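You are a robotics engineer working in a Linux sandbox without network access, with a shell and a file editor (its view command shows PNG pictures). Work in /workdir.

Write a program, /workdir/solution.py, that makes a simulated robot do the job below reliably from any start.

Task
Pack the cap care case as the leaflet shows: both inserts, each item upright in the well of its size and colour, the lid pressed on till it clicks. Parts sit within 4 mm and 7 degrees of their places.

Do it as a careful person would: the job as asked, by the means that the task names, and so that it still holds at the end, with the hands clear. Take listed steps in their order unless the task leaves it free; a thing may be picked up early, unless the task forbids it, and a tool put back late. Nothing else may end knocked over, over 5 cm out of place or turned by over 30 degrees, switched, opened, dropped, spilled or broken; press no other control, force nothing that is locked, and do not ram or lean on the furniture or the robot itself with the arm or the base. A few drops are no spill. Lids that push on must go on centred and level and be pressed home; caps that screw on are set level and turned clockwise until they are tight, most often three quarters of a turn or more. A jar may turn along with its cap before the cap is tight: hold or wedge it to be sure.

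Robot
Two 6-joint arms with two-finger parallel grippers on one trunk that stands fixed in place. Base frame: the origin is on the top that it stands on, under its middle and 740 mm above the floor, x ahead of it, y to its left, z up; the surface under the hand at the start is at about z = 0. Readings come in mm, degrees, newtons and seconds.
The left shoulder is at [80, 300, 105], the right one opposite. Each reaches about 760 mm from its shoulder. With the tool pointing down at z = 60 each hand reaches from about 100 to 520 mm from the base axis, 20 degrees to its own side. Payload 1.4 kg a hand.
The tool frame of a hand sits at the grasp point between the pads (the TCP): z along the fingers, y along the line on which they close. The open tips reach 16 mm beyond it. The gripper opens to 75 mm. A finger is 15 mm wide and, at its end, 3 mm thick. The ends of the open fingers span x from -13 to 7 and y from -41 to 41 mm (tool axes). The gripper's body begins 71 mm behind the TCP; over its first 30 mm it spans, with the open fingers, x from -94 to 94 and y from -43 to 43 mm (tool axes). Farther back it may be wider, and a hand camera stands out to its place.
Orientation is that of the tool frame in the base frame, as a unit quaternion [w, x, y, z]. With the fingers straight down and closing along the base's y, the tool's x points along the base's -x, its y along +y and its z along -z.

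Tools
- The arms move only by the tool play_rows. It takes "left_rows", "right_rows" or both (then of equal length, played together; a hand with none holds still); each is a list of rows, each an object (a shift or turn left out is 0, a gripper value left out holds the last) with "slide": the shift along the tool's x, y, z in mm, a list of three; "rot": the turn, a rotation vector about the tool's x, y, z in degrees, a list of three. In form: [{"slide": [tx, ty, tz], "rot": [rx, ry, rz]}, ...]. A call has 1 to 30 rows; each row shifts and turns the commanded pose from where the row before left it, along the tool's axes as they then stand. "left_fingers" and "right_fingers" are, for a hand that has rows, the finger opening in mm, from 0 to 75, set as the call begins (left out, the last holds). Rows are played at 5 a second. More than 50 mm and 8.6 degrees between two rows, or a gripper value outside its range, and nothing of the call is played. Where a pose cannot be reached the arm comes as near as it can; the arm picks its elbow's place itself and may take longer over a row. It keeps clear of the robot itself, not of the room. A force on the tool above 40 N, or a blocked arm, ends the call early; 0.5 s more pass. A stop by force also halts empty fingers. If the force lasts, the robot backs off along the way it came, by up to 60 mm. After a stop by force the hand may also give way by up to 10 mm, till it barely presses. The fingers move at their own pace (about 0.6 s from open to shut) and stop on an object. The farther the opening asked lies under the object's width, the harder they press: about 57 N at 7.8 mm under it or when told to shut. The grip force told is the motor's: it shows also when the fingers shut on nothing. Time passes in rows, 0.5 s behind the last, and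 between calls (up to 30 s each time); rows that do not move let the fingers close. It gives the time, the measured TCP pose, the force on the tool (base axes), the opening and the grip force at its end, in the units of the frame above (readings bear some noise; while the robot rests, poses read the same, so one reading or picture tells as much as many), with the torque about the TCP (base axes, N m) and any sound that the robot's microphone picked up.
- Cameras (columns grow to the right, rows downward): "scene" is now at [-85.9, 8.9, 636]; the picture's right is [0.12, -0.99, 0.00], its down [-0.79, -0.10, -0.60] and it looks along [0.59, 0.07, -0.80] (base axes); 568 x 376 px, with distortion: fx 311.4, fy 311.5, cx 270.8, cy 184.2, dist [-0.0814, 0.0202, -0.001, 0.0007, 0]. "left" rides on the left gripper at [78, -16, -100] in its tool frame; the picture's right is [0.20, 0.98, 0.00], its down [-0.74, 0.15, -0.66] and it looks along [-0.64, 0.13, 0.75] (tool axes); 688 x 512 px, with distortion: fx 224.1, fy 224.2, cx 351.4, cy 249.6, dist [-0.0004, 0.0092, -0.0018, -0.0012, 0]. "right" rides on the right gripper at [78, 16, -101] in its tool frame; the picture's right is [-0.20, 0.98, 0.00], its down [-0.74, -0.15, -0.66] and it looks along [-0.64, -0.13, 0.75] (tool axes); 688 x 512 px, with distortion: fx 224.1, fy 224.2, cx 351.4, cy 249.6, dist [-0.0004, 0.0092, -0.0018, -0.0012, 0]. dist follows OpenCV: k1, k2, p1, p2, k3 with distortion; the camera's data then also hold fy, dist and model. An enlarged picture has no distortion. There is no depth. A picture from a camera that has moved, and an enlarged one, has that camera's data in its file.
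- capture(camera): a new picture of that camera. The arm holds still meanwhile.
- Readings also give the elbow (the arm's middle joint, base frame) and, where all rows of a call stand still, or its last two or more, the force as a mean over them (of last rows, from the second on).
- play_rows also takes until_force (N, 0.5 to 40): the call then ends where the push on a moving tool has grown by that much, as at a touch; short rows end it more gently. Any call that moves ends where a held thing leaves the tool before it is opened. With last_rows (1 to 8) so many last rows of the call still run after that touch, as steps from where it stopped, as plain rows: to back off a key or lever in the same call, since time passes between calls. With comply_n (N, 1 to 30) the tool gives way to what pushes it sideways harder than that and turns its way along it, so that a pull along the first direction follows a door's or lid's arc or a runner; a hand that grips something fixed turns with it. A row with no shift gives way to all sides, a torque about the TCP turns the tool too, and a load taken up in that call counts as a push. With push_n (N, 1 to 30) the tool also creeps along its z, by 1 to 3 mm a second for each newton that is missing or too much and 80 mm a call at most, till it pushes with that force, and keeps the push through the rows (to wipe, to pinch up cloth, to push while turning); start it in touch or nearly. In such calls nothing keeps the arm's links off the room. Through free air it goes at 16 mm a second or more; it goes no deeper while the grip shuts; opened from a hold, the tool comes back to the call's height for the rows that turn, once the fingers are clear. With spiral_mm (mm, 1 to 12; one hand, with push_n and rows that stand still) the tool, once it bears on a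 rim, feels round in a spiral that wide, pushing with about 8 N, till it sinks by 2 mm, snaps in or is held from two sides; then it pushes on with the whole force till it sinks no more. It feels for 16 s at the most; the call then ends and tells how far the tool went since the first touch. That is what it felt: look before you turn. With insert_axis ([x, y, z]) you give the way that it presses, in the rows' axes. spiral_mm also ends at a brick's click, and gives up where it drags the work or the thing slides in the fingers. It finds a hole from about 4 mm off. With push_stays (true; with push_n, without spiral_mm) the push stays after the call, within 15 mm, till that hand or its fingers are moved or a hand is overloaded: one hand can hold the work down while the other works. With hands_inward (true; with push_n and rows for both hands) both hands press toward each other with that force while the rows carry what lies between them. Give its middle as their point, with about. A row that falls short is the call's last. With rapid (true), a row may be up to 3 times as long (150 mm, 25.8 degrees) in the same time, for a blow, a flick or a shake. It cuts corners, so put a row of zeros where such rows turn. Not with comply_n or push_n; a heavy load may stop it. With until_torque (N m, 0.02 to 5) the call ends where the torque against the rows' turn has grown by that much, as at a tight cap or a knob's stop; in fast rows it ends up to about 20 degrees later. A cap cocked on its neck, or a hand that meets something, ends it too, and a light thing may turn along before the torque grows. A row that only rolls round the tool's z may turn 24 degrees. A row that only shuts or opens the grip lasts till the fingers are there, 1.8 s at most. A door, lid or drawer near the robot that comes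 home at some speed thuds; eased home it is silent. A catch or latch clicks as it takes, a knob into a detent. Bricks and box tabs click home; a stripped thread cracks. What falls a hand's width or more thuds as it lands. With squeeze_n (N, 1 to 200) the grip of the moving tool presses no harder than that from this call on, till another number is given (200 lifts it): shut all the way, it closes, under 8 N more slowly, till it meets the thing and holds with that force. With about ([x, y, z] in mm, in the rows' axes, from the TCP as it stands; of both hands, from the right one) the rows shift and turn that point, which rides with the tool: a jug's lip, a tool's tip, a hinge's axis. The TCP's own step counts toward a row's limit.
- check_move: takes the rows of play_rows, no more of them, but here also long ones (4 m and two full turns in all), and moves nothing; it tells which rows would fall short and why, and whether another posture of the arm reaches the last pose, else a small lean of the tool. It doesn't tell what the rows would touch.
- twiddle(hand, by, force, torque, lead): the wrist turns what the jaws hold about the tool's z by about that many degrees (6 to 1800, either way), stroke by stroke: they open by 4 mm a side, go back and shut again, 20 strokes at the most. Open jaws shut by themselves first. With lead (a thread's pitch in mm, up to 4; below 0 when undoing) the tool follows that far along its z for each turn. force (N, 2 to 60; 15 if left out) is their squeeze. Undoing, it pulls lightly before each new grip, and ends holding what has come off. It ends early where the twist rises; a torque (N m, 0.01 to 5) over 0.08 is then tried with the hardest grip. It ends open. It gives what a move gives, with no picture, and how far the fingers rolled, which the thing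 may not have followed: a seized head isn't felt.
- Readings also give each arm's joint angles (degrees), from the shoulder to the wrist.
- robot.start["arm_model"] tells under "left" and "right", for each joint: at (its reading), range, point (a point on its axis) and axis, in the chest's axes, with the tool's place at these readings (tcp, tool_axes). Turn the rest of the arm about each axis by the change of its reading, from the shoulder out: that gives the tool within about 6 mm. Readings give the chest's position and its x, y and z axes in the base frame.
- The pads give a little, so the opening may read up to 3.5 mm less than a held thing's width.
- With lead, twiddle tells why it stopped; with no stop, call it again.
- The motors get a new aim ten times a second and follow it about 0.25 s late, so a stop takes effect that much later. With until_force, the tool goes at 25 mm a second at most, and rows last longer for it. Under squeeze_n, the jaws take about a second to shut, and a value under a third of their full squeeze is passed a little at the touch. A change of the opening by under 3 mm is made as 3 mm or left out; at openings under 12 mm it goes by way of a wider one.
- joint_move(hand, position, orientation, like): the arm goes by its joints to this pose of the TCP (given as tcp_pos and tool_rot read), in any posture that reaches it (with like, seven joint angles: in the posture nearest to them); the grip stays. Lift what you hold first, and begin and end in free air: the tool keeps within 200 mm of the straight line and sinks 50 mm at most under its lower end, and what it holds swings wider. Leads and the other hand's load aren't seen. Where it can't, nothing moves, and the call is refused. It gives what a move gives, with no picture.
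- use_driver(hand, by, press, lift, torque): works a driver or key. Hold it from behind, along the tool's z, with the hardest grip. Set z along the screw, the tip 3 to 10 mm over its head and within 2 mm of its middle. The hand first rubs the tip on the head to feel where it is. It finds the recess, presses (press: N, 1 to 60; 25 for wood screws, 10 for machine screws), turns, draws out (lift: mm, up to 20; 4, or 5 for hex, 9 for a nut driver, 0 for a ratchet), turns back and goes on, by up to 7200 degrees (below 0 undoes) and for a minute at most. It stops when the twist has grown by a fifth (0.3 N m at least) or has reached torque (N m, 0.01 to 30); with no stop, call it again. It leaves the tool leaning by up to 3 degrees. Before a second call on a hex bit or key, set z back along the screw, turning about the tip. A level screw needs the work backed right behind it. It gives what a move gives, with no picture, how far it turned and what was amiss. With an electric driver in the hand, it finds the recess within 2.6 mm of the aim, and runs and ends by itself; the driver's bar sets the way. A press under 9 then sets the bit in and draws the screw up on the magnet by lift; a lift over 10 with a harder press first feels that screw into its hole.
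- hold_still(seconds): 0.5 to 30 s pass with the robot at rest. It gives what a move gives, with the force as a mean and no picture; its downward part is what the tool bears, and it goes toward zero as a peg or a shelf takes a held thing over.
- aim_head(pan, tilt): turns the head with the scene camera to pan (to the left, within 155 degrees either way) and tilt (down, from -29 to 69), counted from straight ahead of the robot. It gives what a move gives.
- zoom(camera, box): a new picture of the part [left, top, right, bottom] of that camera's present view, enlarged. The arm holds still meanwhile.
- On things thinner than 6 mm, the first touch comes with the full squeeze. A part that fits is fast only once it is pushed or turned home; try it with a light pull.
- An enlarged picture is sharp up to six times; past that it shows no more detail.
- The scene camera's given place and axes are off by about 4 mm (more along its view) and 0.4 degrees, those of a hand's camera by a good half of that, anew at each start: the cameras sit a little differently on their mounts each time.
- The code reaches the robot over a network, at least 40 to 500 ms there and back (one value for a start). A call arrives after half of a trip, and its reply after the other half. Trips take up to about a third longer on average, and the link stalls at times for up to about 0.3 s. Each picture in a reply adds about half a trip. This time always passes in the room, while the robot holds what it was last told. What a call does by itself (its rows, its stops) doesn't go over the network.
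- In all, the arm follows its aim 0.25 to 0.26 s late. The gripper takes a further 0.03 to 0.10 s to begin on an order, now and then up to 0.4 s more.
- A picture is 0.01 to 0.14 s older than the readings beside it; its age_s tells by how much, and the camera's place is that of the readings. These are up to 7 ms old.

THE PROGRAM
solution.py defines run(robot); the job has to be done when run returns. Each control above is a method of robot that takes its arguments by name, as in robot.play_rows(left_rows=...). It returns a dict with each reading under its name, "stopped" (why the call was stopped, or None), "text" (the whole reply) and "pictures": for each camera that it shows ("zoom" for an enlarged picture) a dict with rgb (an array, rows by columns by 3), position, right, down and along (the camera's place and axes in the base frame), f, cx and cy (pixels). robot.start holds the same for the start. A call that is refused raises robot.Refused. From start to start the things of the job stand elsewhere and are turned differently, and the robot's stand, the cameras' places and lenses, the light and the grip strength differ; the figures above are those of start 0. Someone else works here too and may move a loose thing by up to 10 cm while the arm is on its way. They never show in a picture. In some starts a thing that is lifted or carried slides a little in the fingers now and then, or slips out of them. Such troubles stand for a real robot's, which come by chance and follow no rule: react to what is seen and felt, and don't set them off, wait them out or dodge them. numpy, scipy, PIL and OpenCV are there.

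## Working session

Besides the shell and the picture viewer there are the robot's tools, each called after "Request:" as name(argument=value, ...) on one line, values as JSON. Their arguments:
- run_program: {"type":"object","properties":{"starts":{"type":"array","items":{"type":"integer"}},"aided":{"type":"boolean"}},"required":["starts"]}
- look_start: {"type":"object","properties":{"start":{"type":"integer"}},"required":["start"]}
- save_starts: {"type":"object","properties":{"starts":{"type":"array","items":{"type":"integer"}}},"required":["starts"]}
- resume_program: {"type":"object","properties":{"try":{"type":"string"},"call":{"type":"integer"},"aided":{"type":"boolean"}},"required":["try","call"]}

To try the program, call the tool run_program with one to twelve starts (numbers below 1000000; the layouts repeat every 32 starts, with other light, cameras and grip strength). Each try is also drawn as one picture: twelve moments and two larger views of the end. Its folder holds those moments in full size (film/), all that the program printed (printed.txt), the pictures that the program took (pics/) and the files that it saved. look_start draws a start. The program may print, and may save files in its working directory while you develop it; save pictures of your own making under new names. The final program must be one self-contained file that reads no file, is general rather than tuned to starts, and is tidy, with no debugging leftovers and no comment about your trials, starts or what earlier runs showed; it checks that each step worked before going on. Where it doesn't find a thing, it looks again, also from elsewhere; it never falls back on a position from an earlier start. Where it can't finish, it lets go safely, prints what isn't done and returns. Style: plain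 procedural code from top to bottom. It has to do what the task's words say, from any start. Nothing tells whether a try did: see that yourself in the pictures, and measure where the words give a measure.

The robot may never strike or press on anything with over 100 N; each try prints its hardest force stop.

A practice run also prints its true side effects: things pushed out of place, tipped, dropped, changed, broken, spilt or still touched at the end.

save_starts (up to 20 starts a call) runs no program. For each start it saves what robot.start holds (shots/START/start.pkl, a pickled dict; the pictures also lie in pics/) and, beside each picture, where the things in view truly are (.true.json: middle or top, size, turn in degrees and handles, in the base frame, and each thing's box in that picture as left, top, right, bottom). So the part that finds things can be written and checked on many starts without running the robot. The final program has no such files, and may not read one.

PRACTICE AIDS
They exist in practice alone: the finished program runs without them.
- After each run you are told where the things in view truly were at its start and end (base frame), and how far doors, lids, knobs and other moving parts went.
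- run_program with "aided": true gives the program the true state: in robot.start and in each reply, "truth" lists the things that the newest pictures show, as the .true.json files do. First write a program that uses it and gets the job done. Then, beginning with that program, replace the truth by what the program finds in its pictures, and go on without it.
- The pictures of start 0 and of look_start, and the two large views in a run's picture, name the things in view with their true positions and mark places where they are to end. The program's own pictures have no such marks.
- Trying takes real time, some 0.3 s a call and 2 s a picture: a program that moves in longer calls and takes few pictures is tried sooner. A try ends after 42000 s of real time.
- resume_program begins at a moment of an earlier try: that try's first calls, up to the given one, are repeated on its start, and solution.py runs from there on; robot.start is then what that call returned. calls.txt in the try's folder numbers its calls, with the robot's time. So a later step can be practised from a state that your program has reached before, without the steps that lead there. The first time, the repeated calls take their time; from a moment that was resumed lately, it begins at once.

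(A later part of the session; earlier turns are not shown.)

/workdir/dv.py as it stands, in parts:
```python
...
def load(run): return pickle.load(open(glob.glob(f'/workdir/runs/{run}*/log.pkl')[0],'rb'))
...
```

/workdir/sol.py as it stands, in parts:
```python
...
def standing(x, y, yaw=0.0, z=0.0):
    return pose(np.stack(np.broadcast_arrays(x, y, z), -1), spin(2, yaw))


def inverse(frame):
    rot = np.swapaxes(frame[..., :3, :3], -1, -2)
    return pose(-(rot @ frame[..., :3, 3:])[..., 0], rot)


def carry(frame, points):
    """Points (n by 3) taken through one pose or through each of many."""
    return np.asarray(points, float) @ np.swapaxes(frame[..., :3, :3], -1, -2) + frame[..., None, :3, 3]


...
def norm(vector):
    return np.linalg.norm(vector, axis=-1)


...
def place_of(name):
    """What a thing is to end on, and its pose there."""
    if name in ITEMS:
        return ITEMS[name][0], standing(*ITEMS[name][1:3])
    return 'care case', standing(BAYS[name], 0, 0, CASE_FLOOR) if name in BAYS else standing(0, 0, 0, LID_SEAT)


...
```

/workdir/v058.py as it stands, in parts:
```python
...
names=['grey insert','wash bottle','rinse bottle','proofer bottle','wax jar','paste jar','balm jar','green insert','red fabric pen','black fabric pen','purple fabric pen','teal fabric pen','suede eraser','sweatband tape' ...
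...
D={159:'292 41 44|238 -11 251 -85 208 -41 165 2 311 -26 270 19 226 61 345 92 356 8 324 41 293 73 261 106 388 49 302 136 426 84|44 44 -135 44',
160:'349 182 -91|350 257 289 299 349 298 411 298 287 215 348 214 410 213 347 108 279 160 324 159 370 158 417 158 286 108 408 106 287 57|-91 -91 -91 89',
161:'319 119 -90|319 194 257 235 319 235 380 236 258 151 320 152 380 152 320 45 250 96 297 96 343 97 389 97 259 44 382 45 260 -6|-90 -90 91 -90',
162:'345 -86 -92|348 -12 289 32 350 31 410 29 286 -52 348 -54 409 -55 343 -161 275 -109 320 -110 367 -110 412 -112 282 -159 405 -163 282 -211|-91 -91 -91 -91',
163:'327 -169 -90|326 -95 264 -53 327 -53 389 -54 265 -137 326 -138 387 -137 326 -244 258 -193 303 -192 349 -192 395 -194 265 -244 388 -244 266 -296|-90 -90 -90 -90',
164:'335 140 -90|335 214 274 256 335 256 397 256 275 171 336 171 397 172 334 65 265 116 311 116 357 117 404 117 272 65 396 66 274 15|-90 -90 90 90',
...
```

View /workdir/pics/filled058.png

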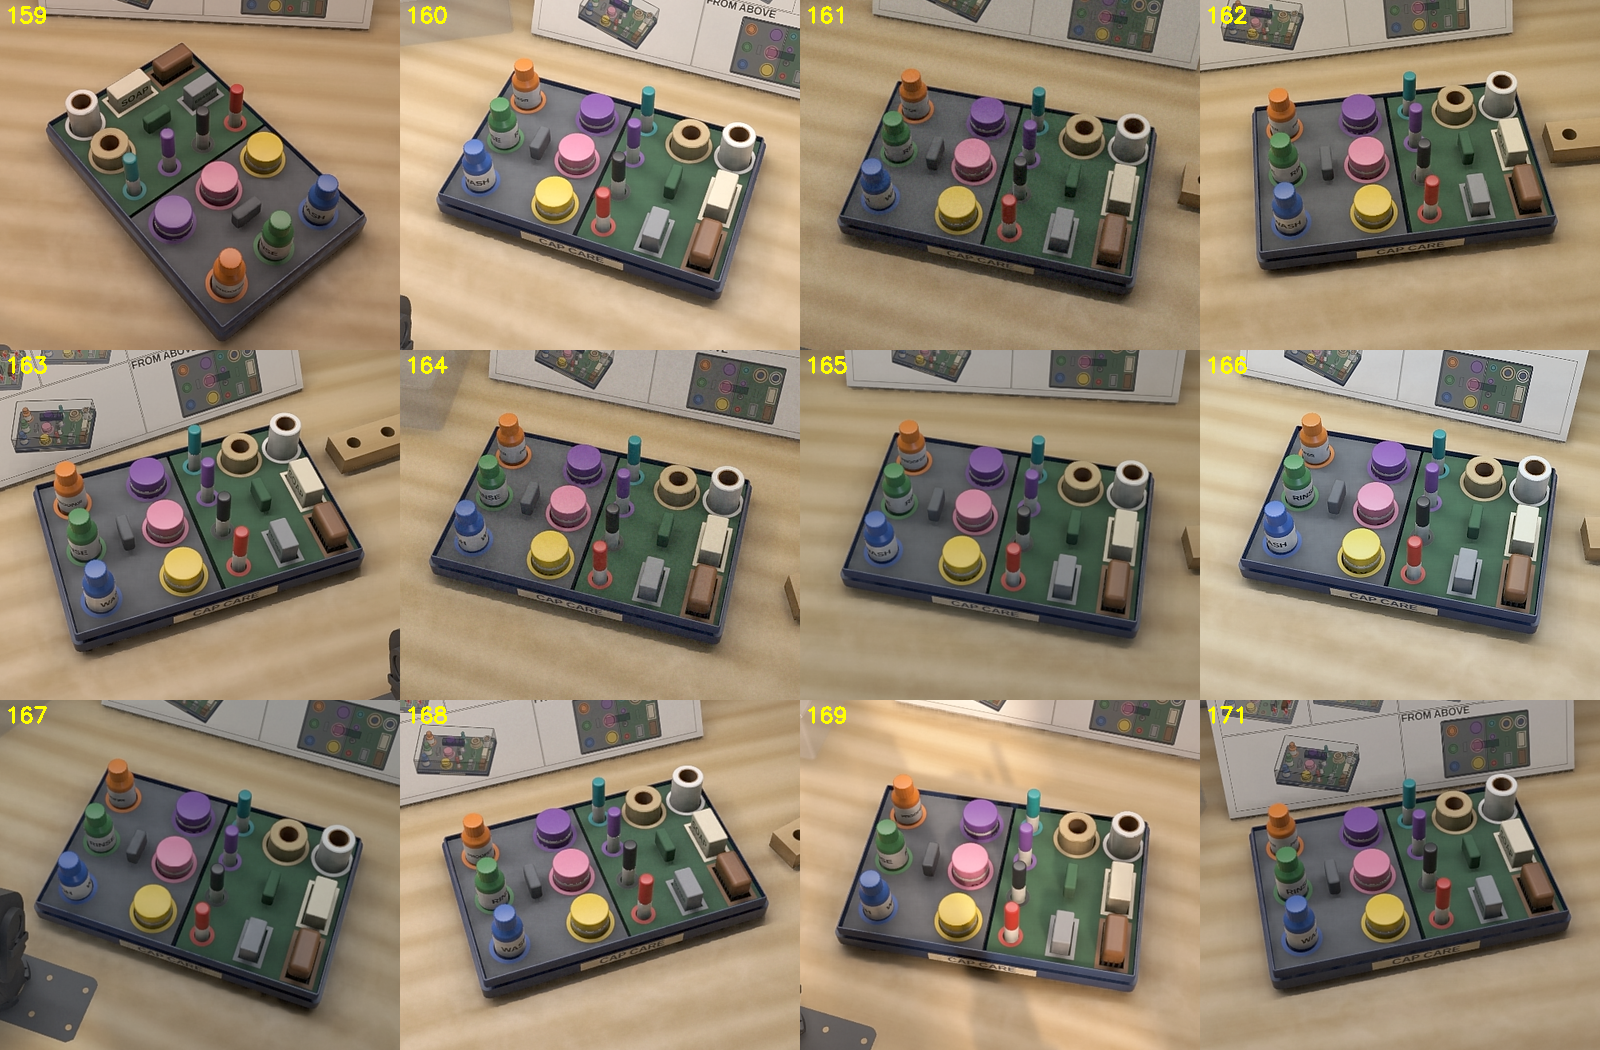

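View /workdir/pics/closed058.png

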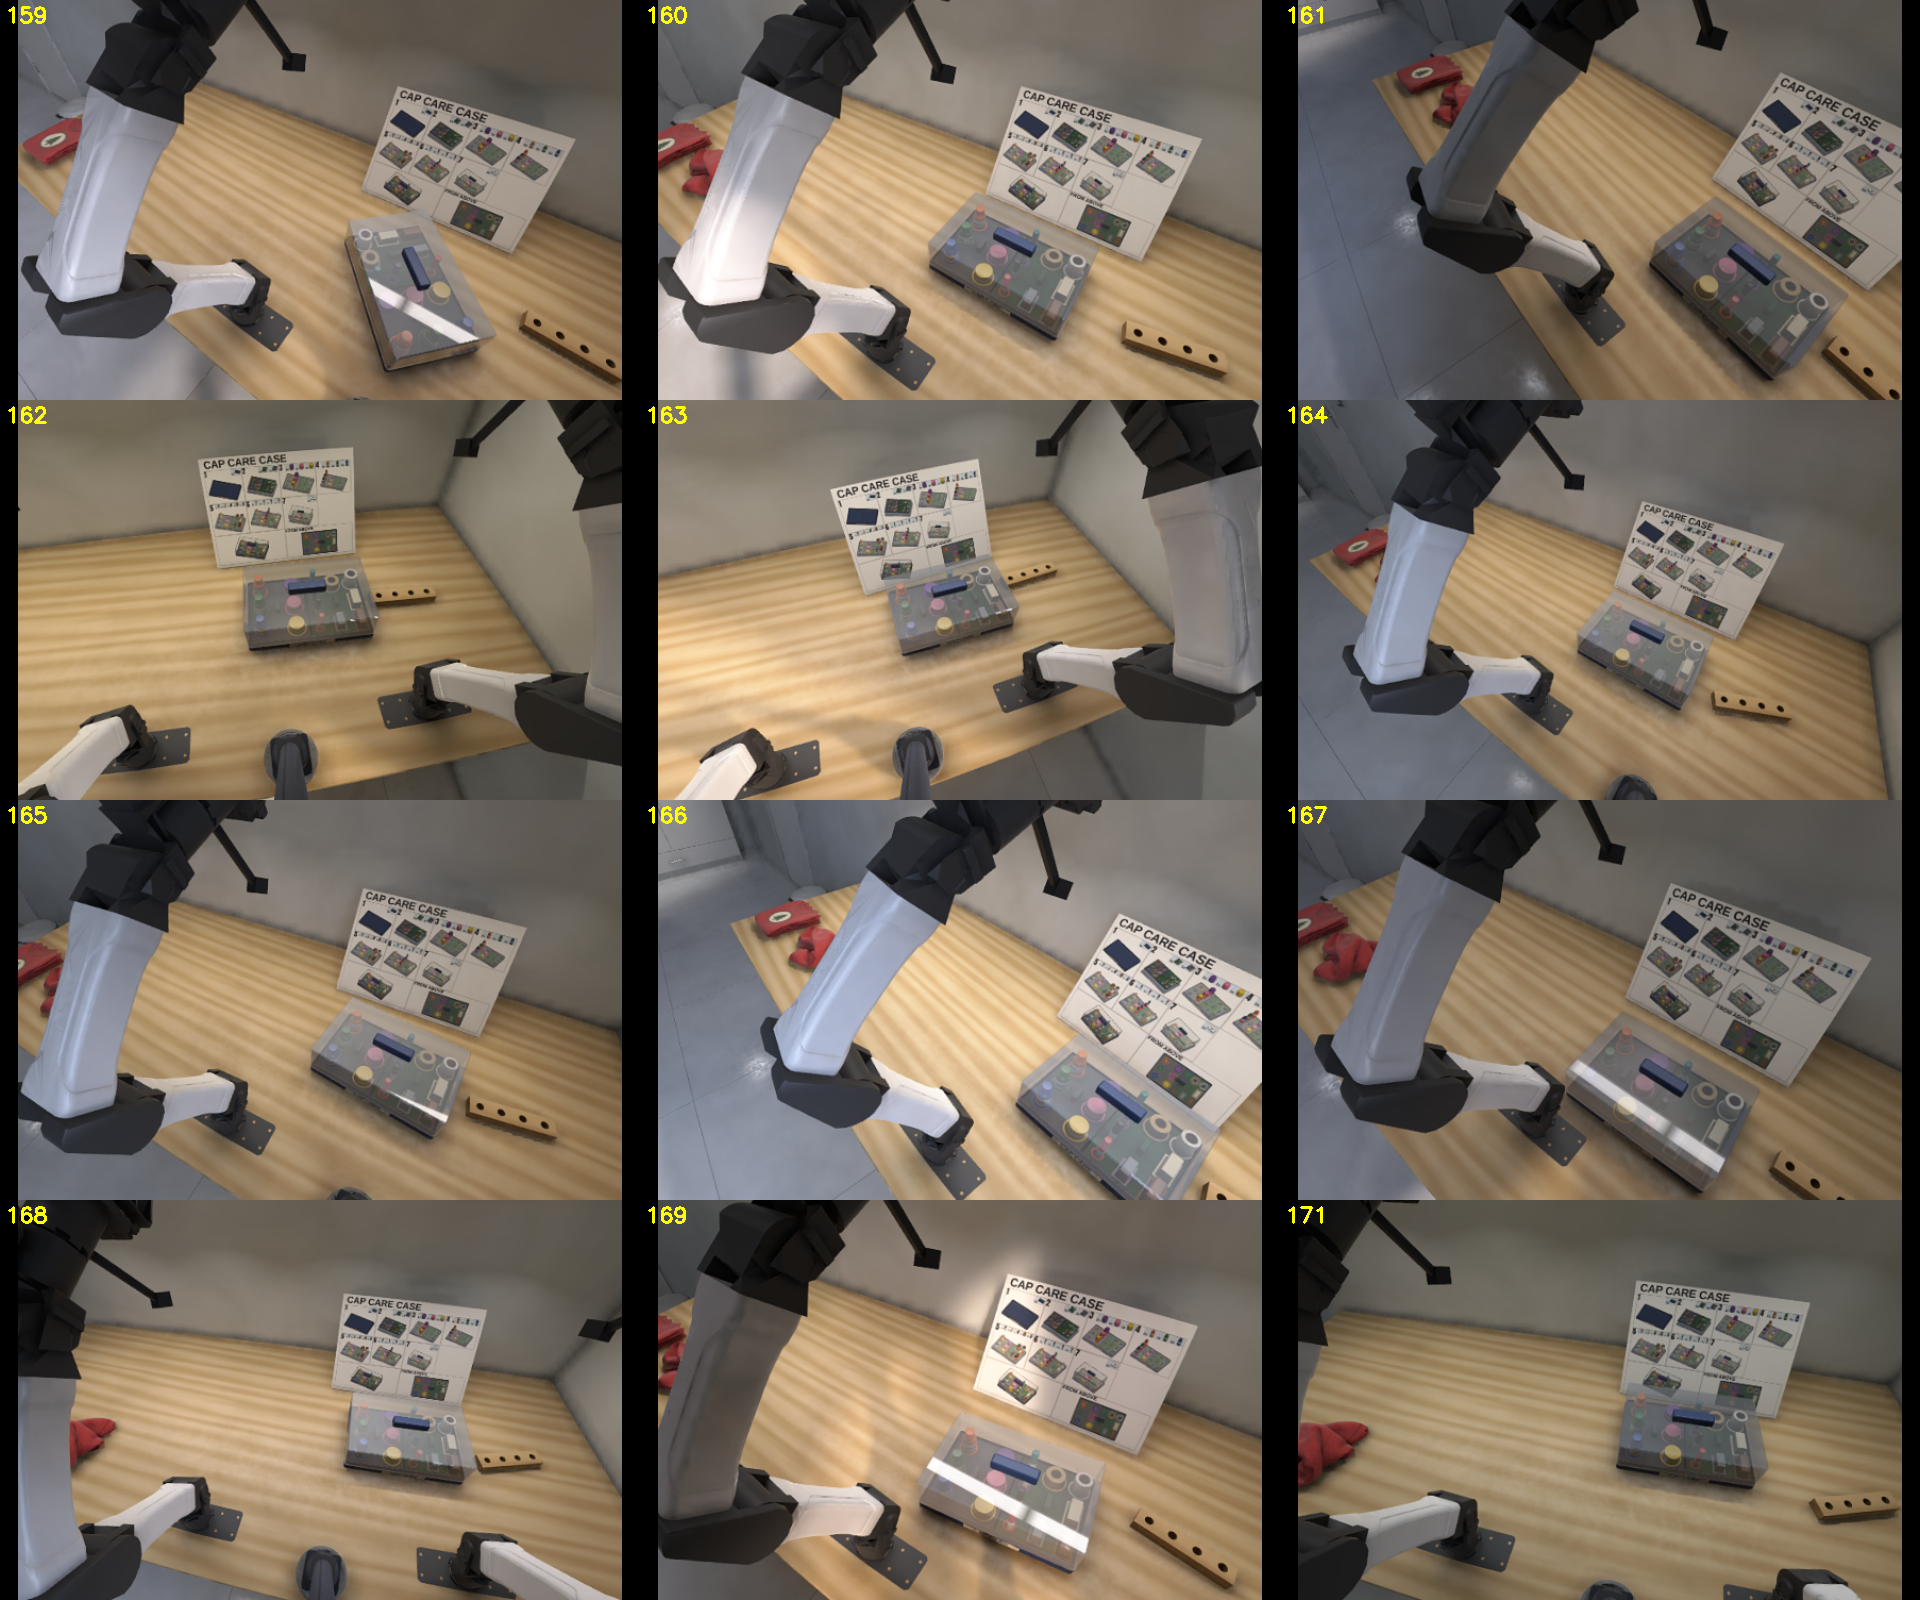

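```bash
cd /workdir && cat > t.py <<'E'
exec(open('v058.py').read().split('A=[];B=[]')[0])
R=[]
for s,t in D.items():
    c,p,y=[np.array(x.split(),float) for x in t.split('|')];p=p.reshape(-1,2)
    N=np.array([((S.place_of(S.place_of(n)[0])[1] if n in S.ITEMS else np.eye(4))@S.place_of(n)[1])[:3,3] for n in names])
    # case pose within its rounding interval that best fits all parts
    best=min(((np.sum((S.carry(S.standing(c[0]+a,c[1]+b,c[2]+g),N)[:,:2]-p)**2),a,b,g) for a in np.linspace(-.5,.5,5) for b in np.linspace(-.5,.5,5) for g in np.linspace(-.5,.5,11)))
    C=S.standing(*(c+best[1:]));r=S.carry(S.inverse(C),np.c_[p,0*p[:,0]])[:,:2]-N[:,:2];R.append(r)
    print(s,round(np.linalg.norm(r,axis=1).max(),1),names[np.linalg.norm(r,axis=1).argmax()],end=' | ')
print();print({n:tuple(m.round(1).tolist()) for n,m in zip(names,np.mean(R,0))})
E
OMP_NUM_THREADS=1 python3 t.py; head -3 runs/058_start171/calls.txt; cut -d' ' -f4- runs/058_start*/calls.txt | sort | uniq -c
```

```text
159 1.8 paste jar | 160 1.6 black fabric pen | 161 1.6 red fabric pen | 162 2.0 black fabric pen | 163 1.8 proofer bottle | 164 1.8 wax jar | 165 1.9 red fabric pen | 166 2.1 purple fabric pen | 167 1.4 red fabric pen | 168 1.8 sweatband tape | 169 1.9 sweatband tape | 171 2.5 black fabric pen | 
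{'grey insert': (0.1, 0.2), 'wash bottle': (0.5, -0.0), 'rinse bottle': (0.4, 0.3), 'proofer bottle': (0.3, 0.3), 'wax jar': (0.3, 0.2), 'paste jar': (0.5, 0.2), 'balm jar': (0.3, 0.2), 'green insert': (0.1, -0.4), 'red fabric pen': (-0.4, -0.9), 'black fabric pen': (-0.6, -0.8), 'purple fabric pen': (-0.8, -0.5), 'teal fabric pen': (-0.9, -0.0), 'suede eraser': (-0.5, -0.5), 'sweatband tape': (-0.5, 0.6), 'felt brush': (-0.3, 0.7)}
1 6.0 s play_rows
2 12.8 s play_rows
3 14.1 s play_rows
    548 aim_head
     98 capture
   3762 play_rows
   2319 zoom
```

```bash
cd /workdir && cat > t.py <<'E'
# per try: kinds of head pictures after the survey; a search shows as head pictures in a row or a whole capture
import glob,json,os,numpy as np
for d in sorted(glob.glob('runs/058_start*')):
    L=[l.split() for l in open(d+'/calls.txt') if l[0].isdigit()]
    F=sorted([f for f in glob.glob(d+'/pics/*.json') if not os.path.basename(f).startswith('000')],key=lambda f:int(os.path.basename(f).split('_')[0]))
    P=[l for l in L if l[-1] in('zoom','capture')];assert len(P)==len(F),(len(P),len(F))
    s=''.join({'play_rows':'.','aim_head':'h','zoom':'z','capture':'C','joint_move':'J'}[l[-1]] for l in L)
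    import re
    print(d[-3:],len(L),'captures after 70:',[i+1 for i,c in enumerate(s) if c in'CJ' and i>70],'head runs:',[(m.start()+1,m.group().count('z'),os.path.basename(F[s[:m.start()].count('z')+s[:m.start()].count('C')])[:3]) for m in re.finditer(r'(?:hz+C?){2,}',s) if m.start()>55])
E
python3 t.py
```

```text
159 591 captures after 70: [] head runs: []
160 562 captures after 70: [] head runs: []
161 570 captures after 70: [] head runs: []
162 554 captures after 70: [] head runs: []
163 518 captures after 70: [] head runs: []
164 598 captures after 70: [] head runs: []
165 557 captures after 70: [] head runs: []
166 538 captures after 70: [] head runs: []
167 514 captures after 70: [] head runs: []
168 511 captures after 70: [] head runs: []
169 551 captures after 70: [] head runs: []
171 663 captures after 70: [73, 75, 78, 80, 82] head runs: [(62, 4, '075')]
```

```bash
cd /workdir && cat > t.py <<'E'
import glob,json,os,numpy as np,collections
for d in sorted(glob.glob('runs/058_start*')):
    L=[l.split() for l in open(d+'/calls.txt') if l[0].isdigit()]
    F=sorted([f for f in glob.glob(d+'/pics/*.json') if not os.path.basename(f).startswith('000')],key=lambda f:int(os.path.basename(f).split('_')[0]))
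    P=[l for l in L if l[-1] in('zoom','capture')];last=max(int(l[0]) for l in P if l[-1]=='capture' and int(l[0])<90)
    out=[];takes=0
    for l,f in zip(P,F):
        j=json.load(open(f))
        if int(l[0])>last and j['position'][0]<0 and j['position'][2]>550:
            ray=np.array(j['along'])+np.array(j['right'])*(284-j['cx'])/j['f']+np.array(j['down'])*(188-j['cy'])/j['f']
            r=188*(-j['position'][2]/ray[2])/j['f']
            if 295<r<335: takes+=1
            elif 178<r<204 or 262<r<=295 or r>=335: out.append((int(l[0]),os.path.basename(f)[:3],round(r)))
    print(d[-3:],'approaches',takes,out)
E
python3 t.py
```

```text
159 approaches 20 []
160 approaches 19 []
161 approaches 20 []
162 approaches 20 [(56, '068', 274), (522, '567', 269)]
163 approaches 18 [(485, '531', 265)]
164 approaches 20 [(205, '236', 182)]
165 approaches 19 [(93, '112', 274)]
166 approaches 19 []
167 approaches 19 []
168 approaches 18 []
169 approaches 19 []
171 approaches 20 []
```

```bash
cd /workdir && cat > t.py <<'E'
import glob,os,cv2,numpy as np
rows=[]
for s,n in ((162,68),(162,567),(163,531),(164,236),(165,112)):
    F=sorted(glob.glob(f'runs/058_start{s}/pics/*.png'),key=lambda f:int(os.path.basename(f).split('_')[0]));i=[int(os.path.basename(f).split('_')[0]) for f in F].index(n)
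    r=[]
    for f in F[i-3:i+2]:
        im=cv2.resize(cv2.imread(f),(340,240),interpolation=cv2.INTER_AREA);cv2.putText(im,f'{s}/{os.path.basename(f)[:3]}',(5,20),0,.6,(0,255,255),2);r.append(im)
    rows.append(np.hstack(r))
cv2.imwrite('pics/m.png',np.vstack(rows));print('ok')
E
python3 t.py
```

```text
ok
```

View /workdir/pics/m.png

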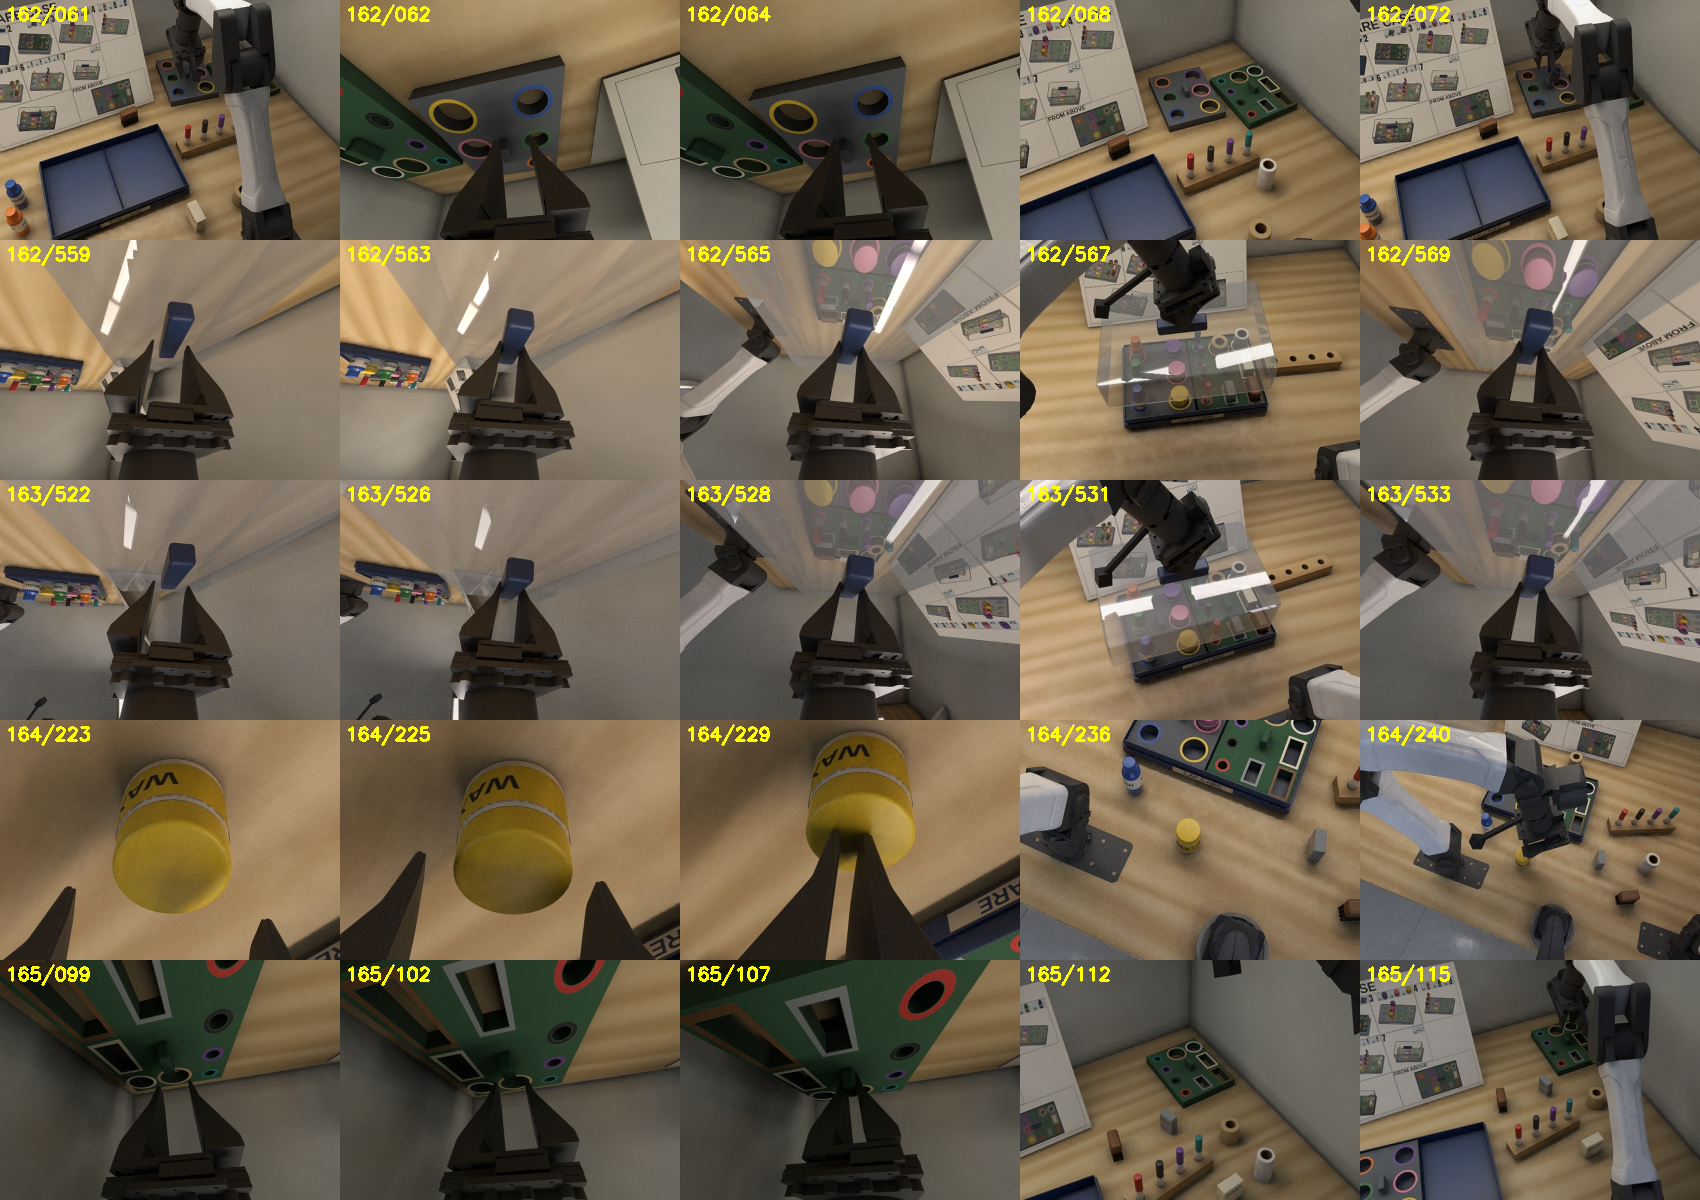

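```bash
cd /workdir
cp t.py sheet_tmp.py; cmp solution.py sol.py && echo pure
```

```text
pure
```

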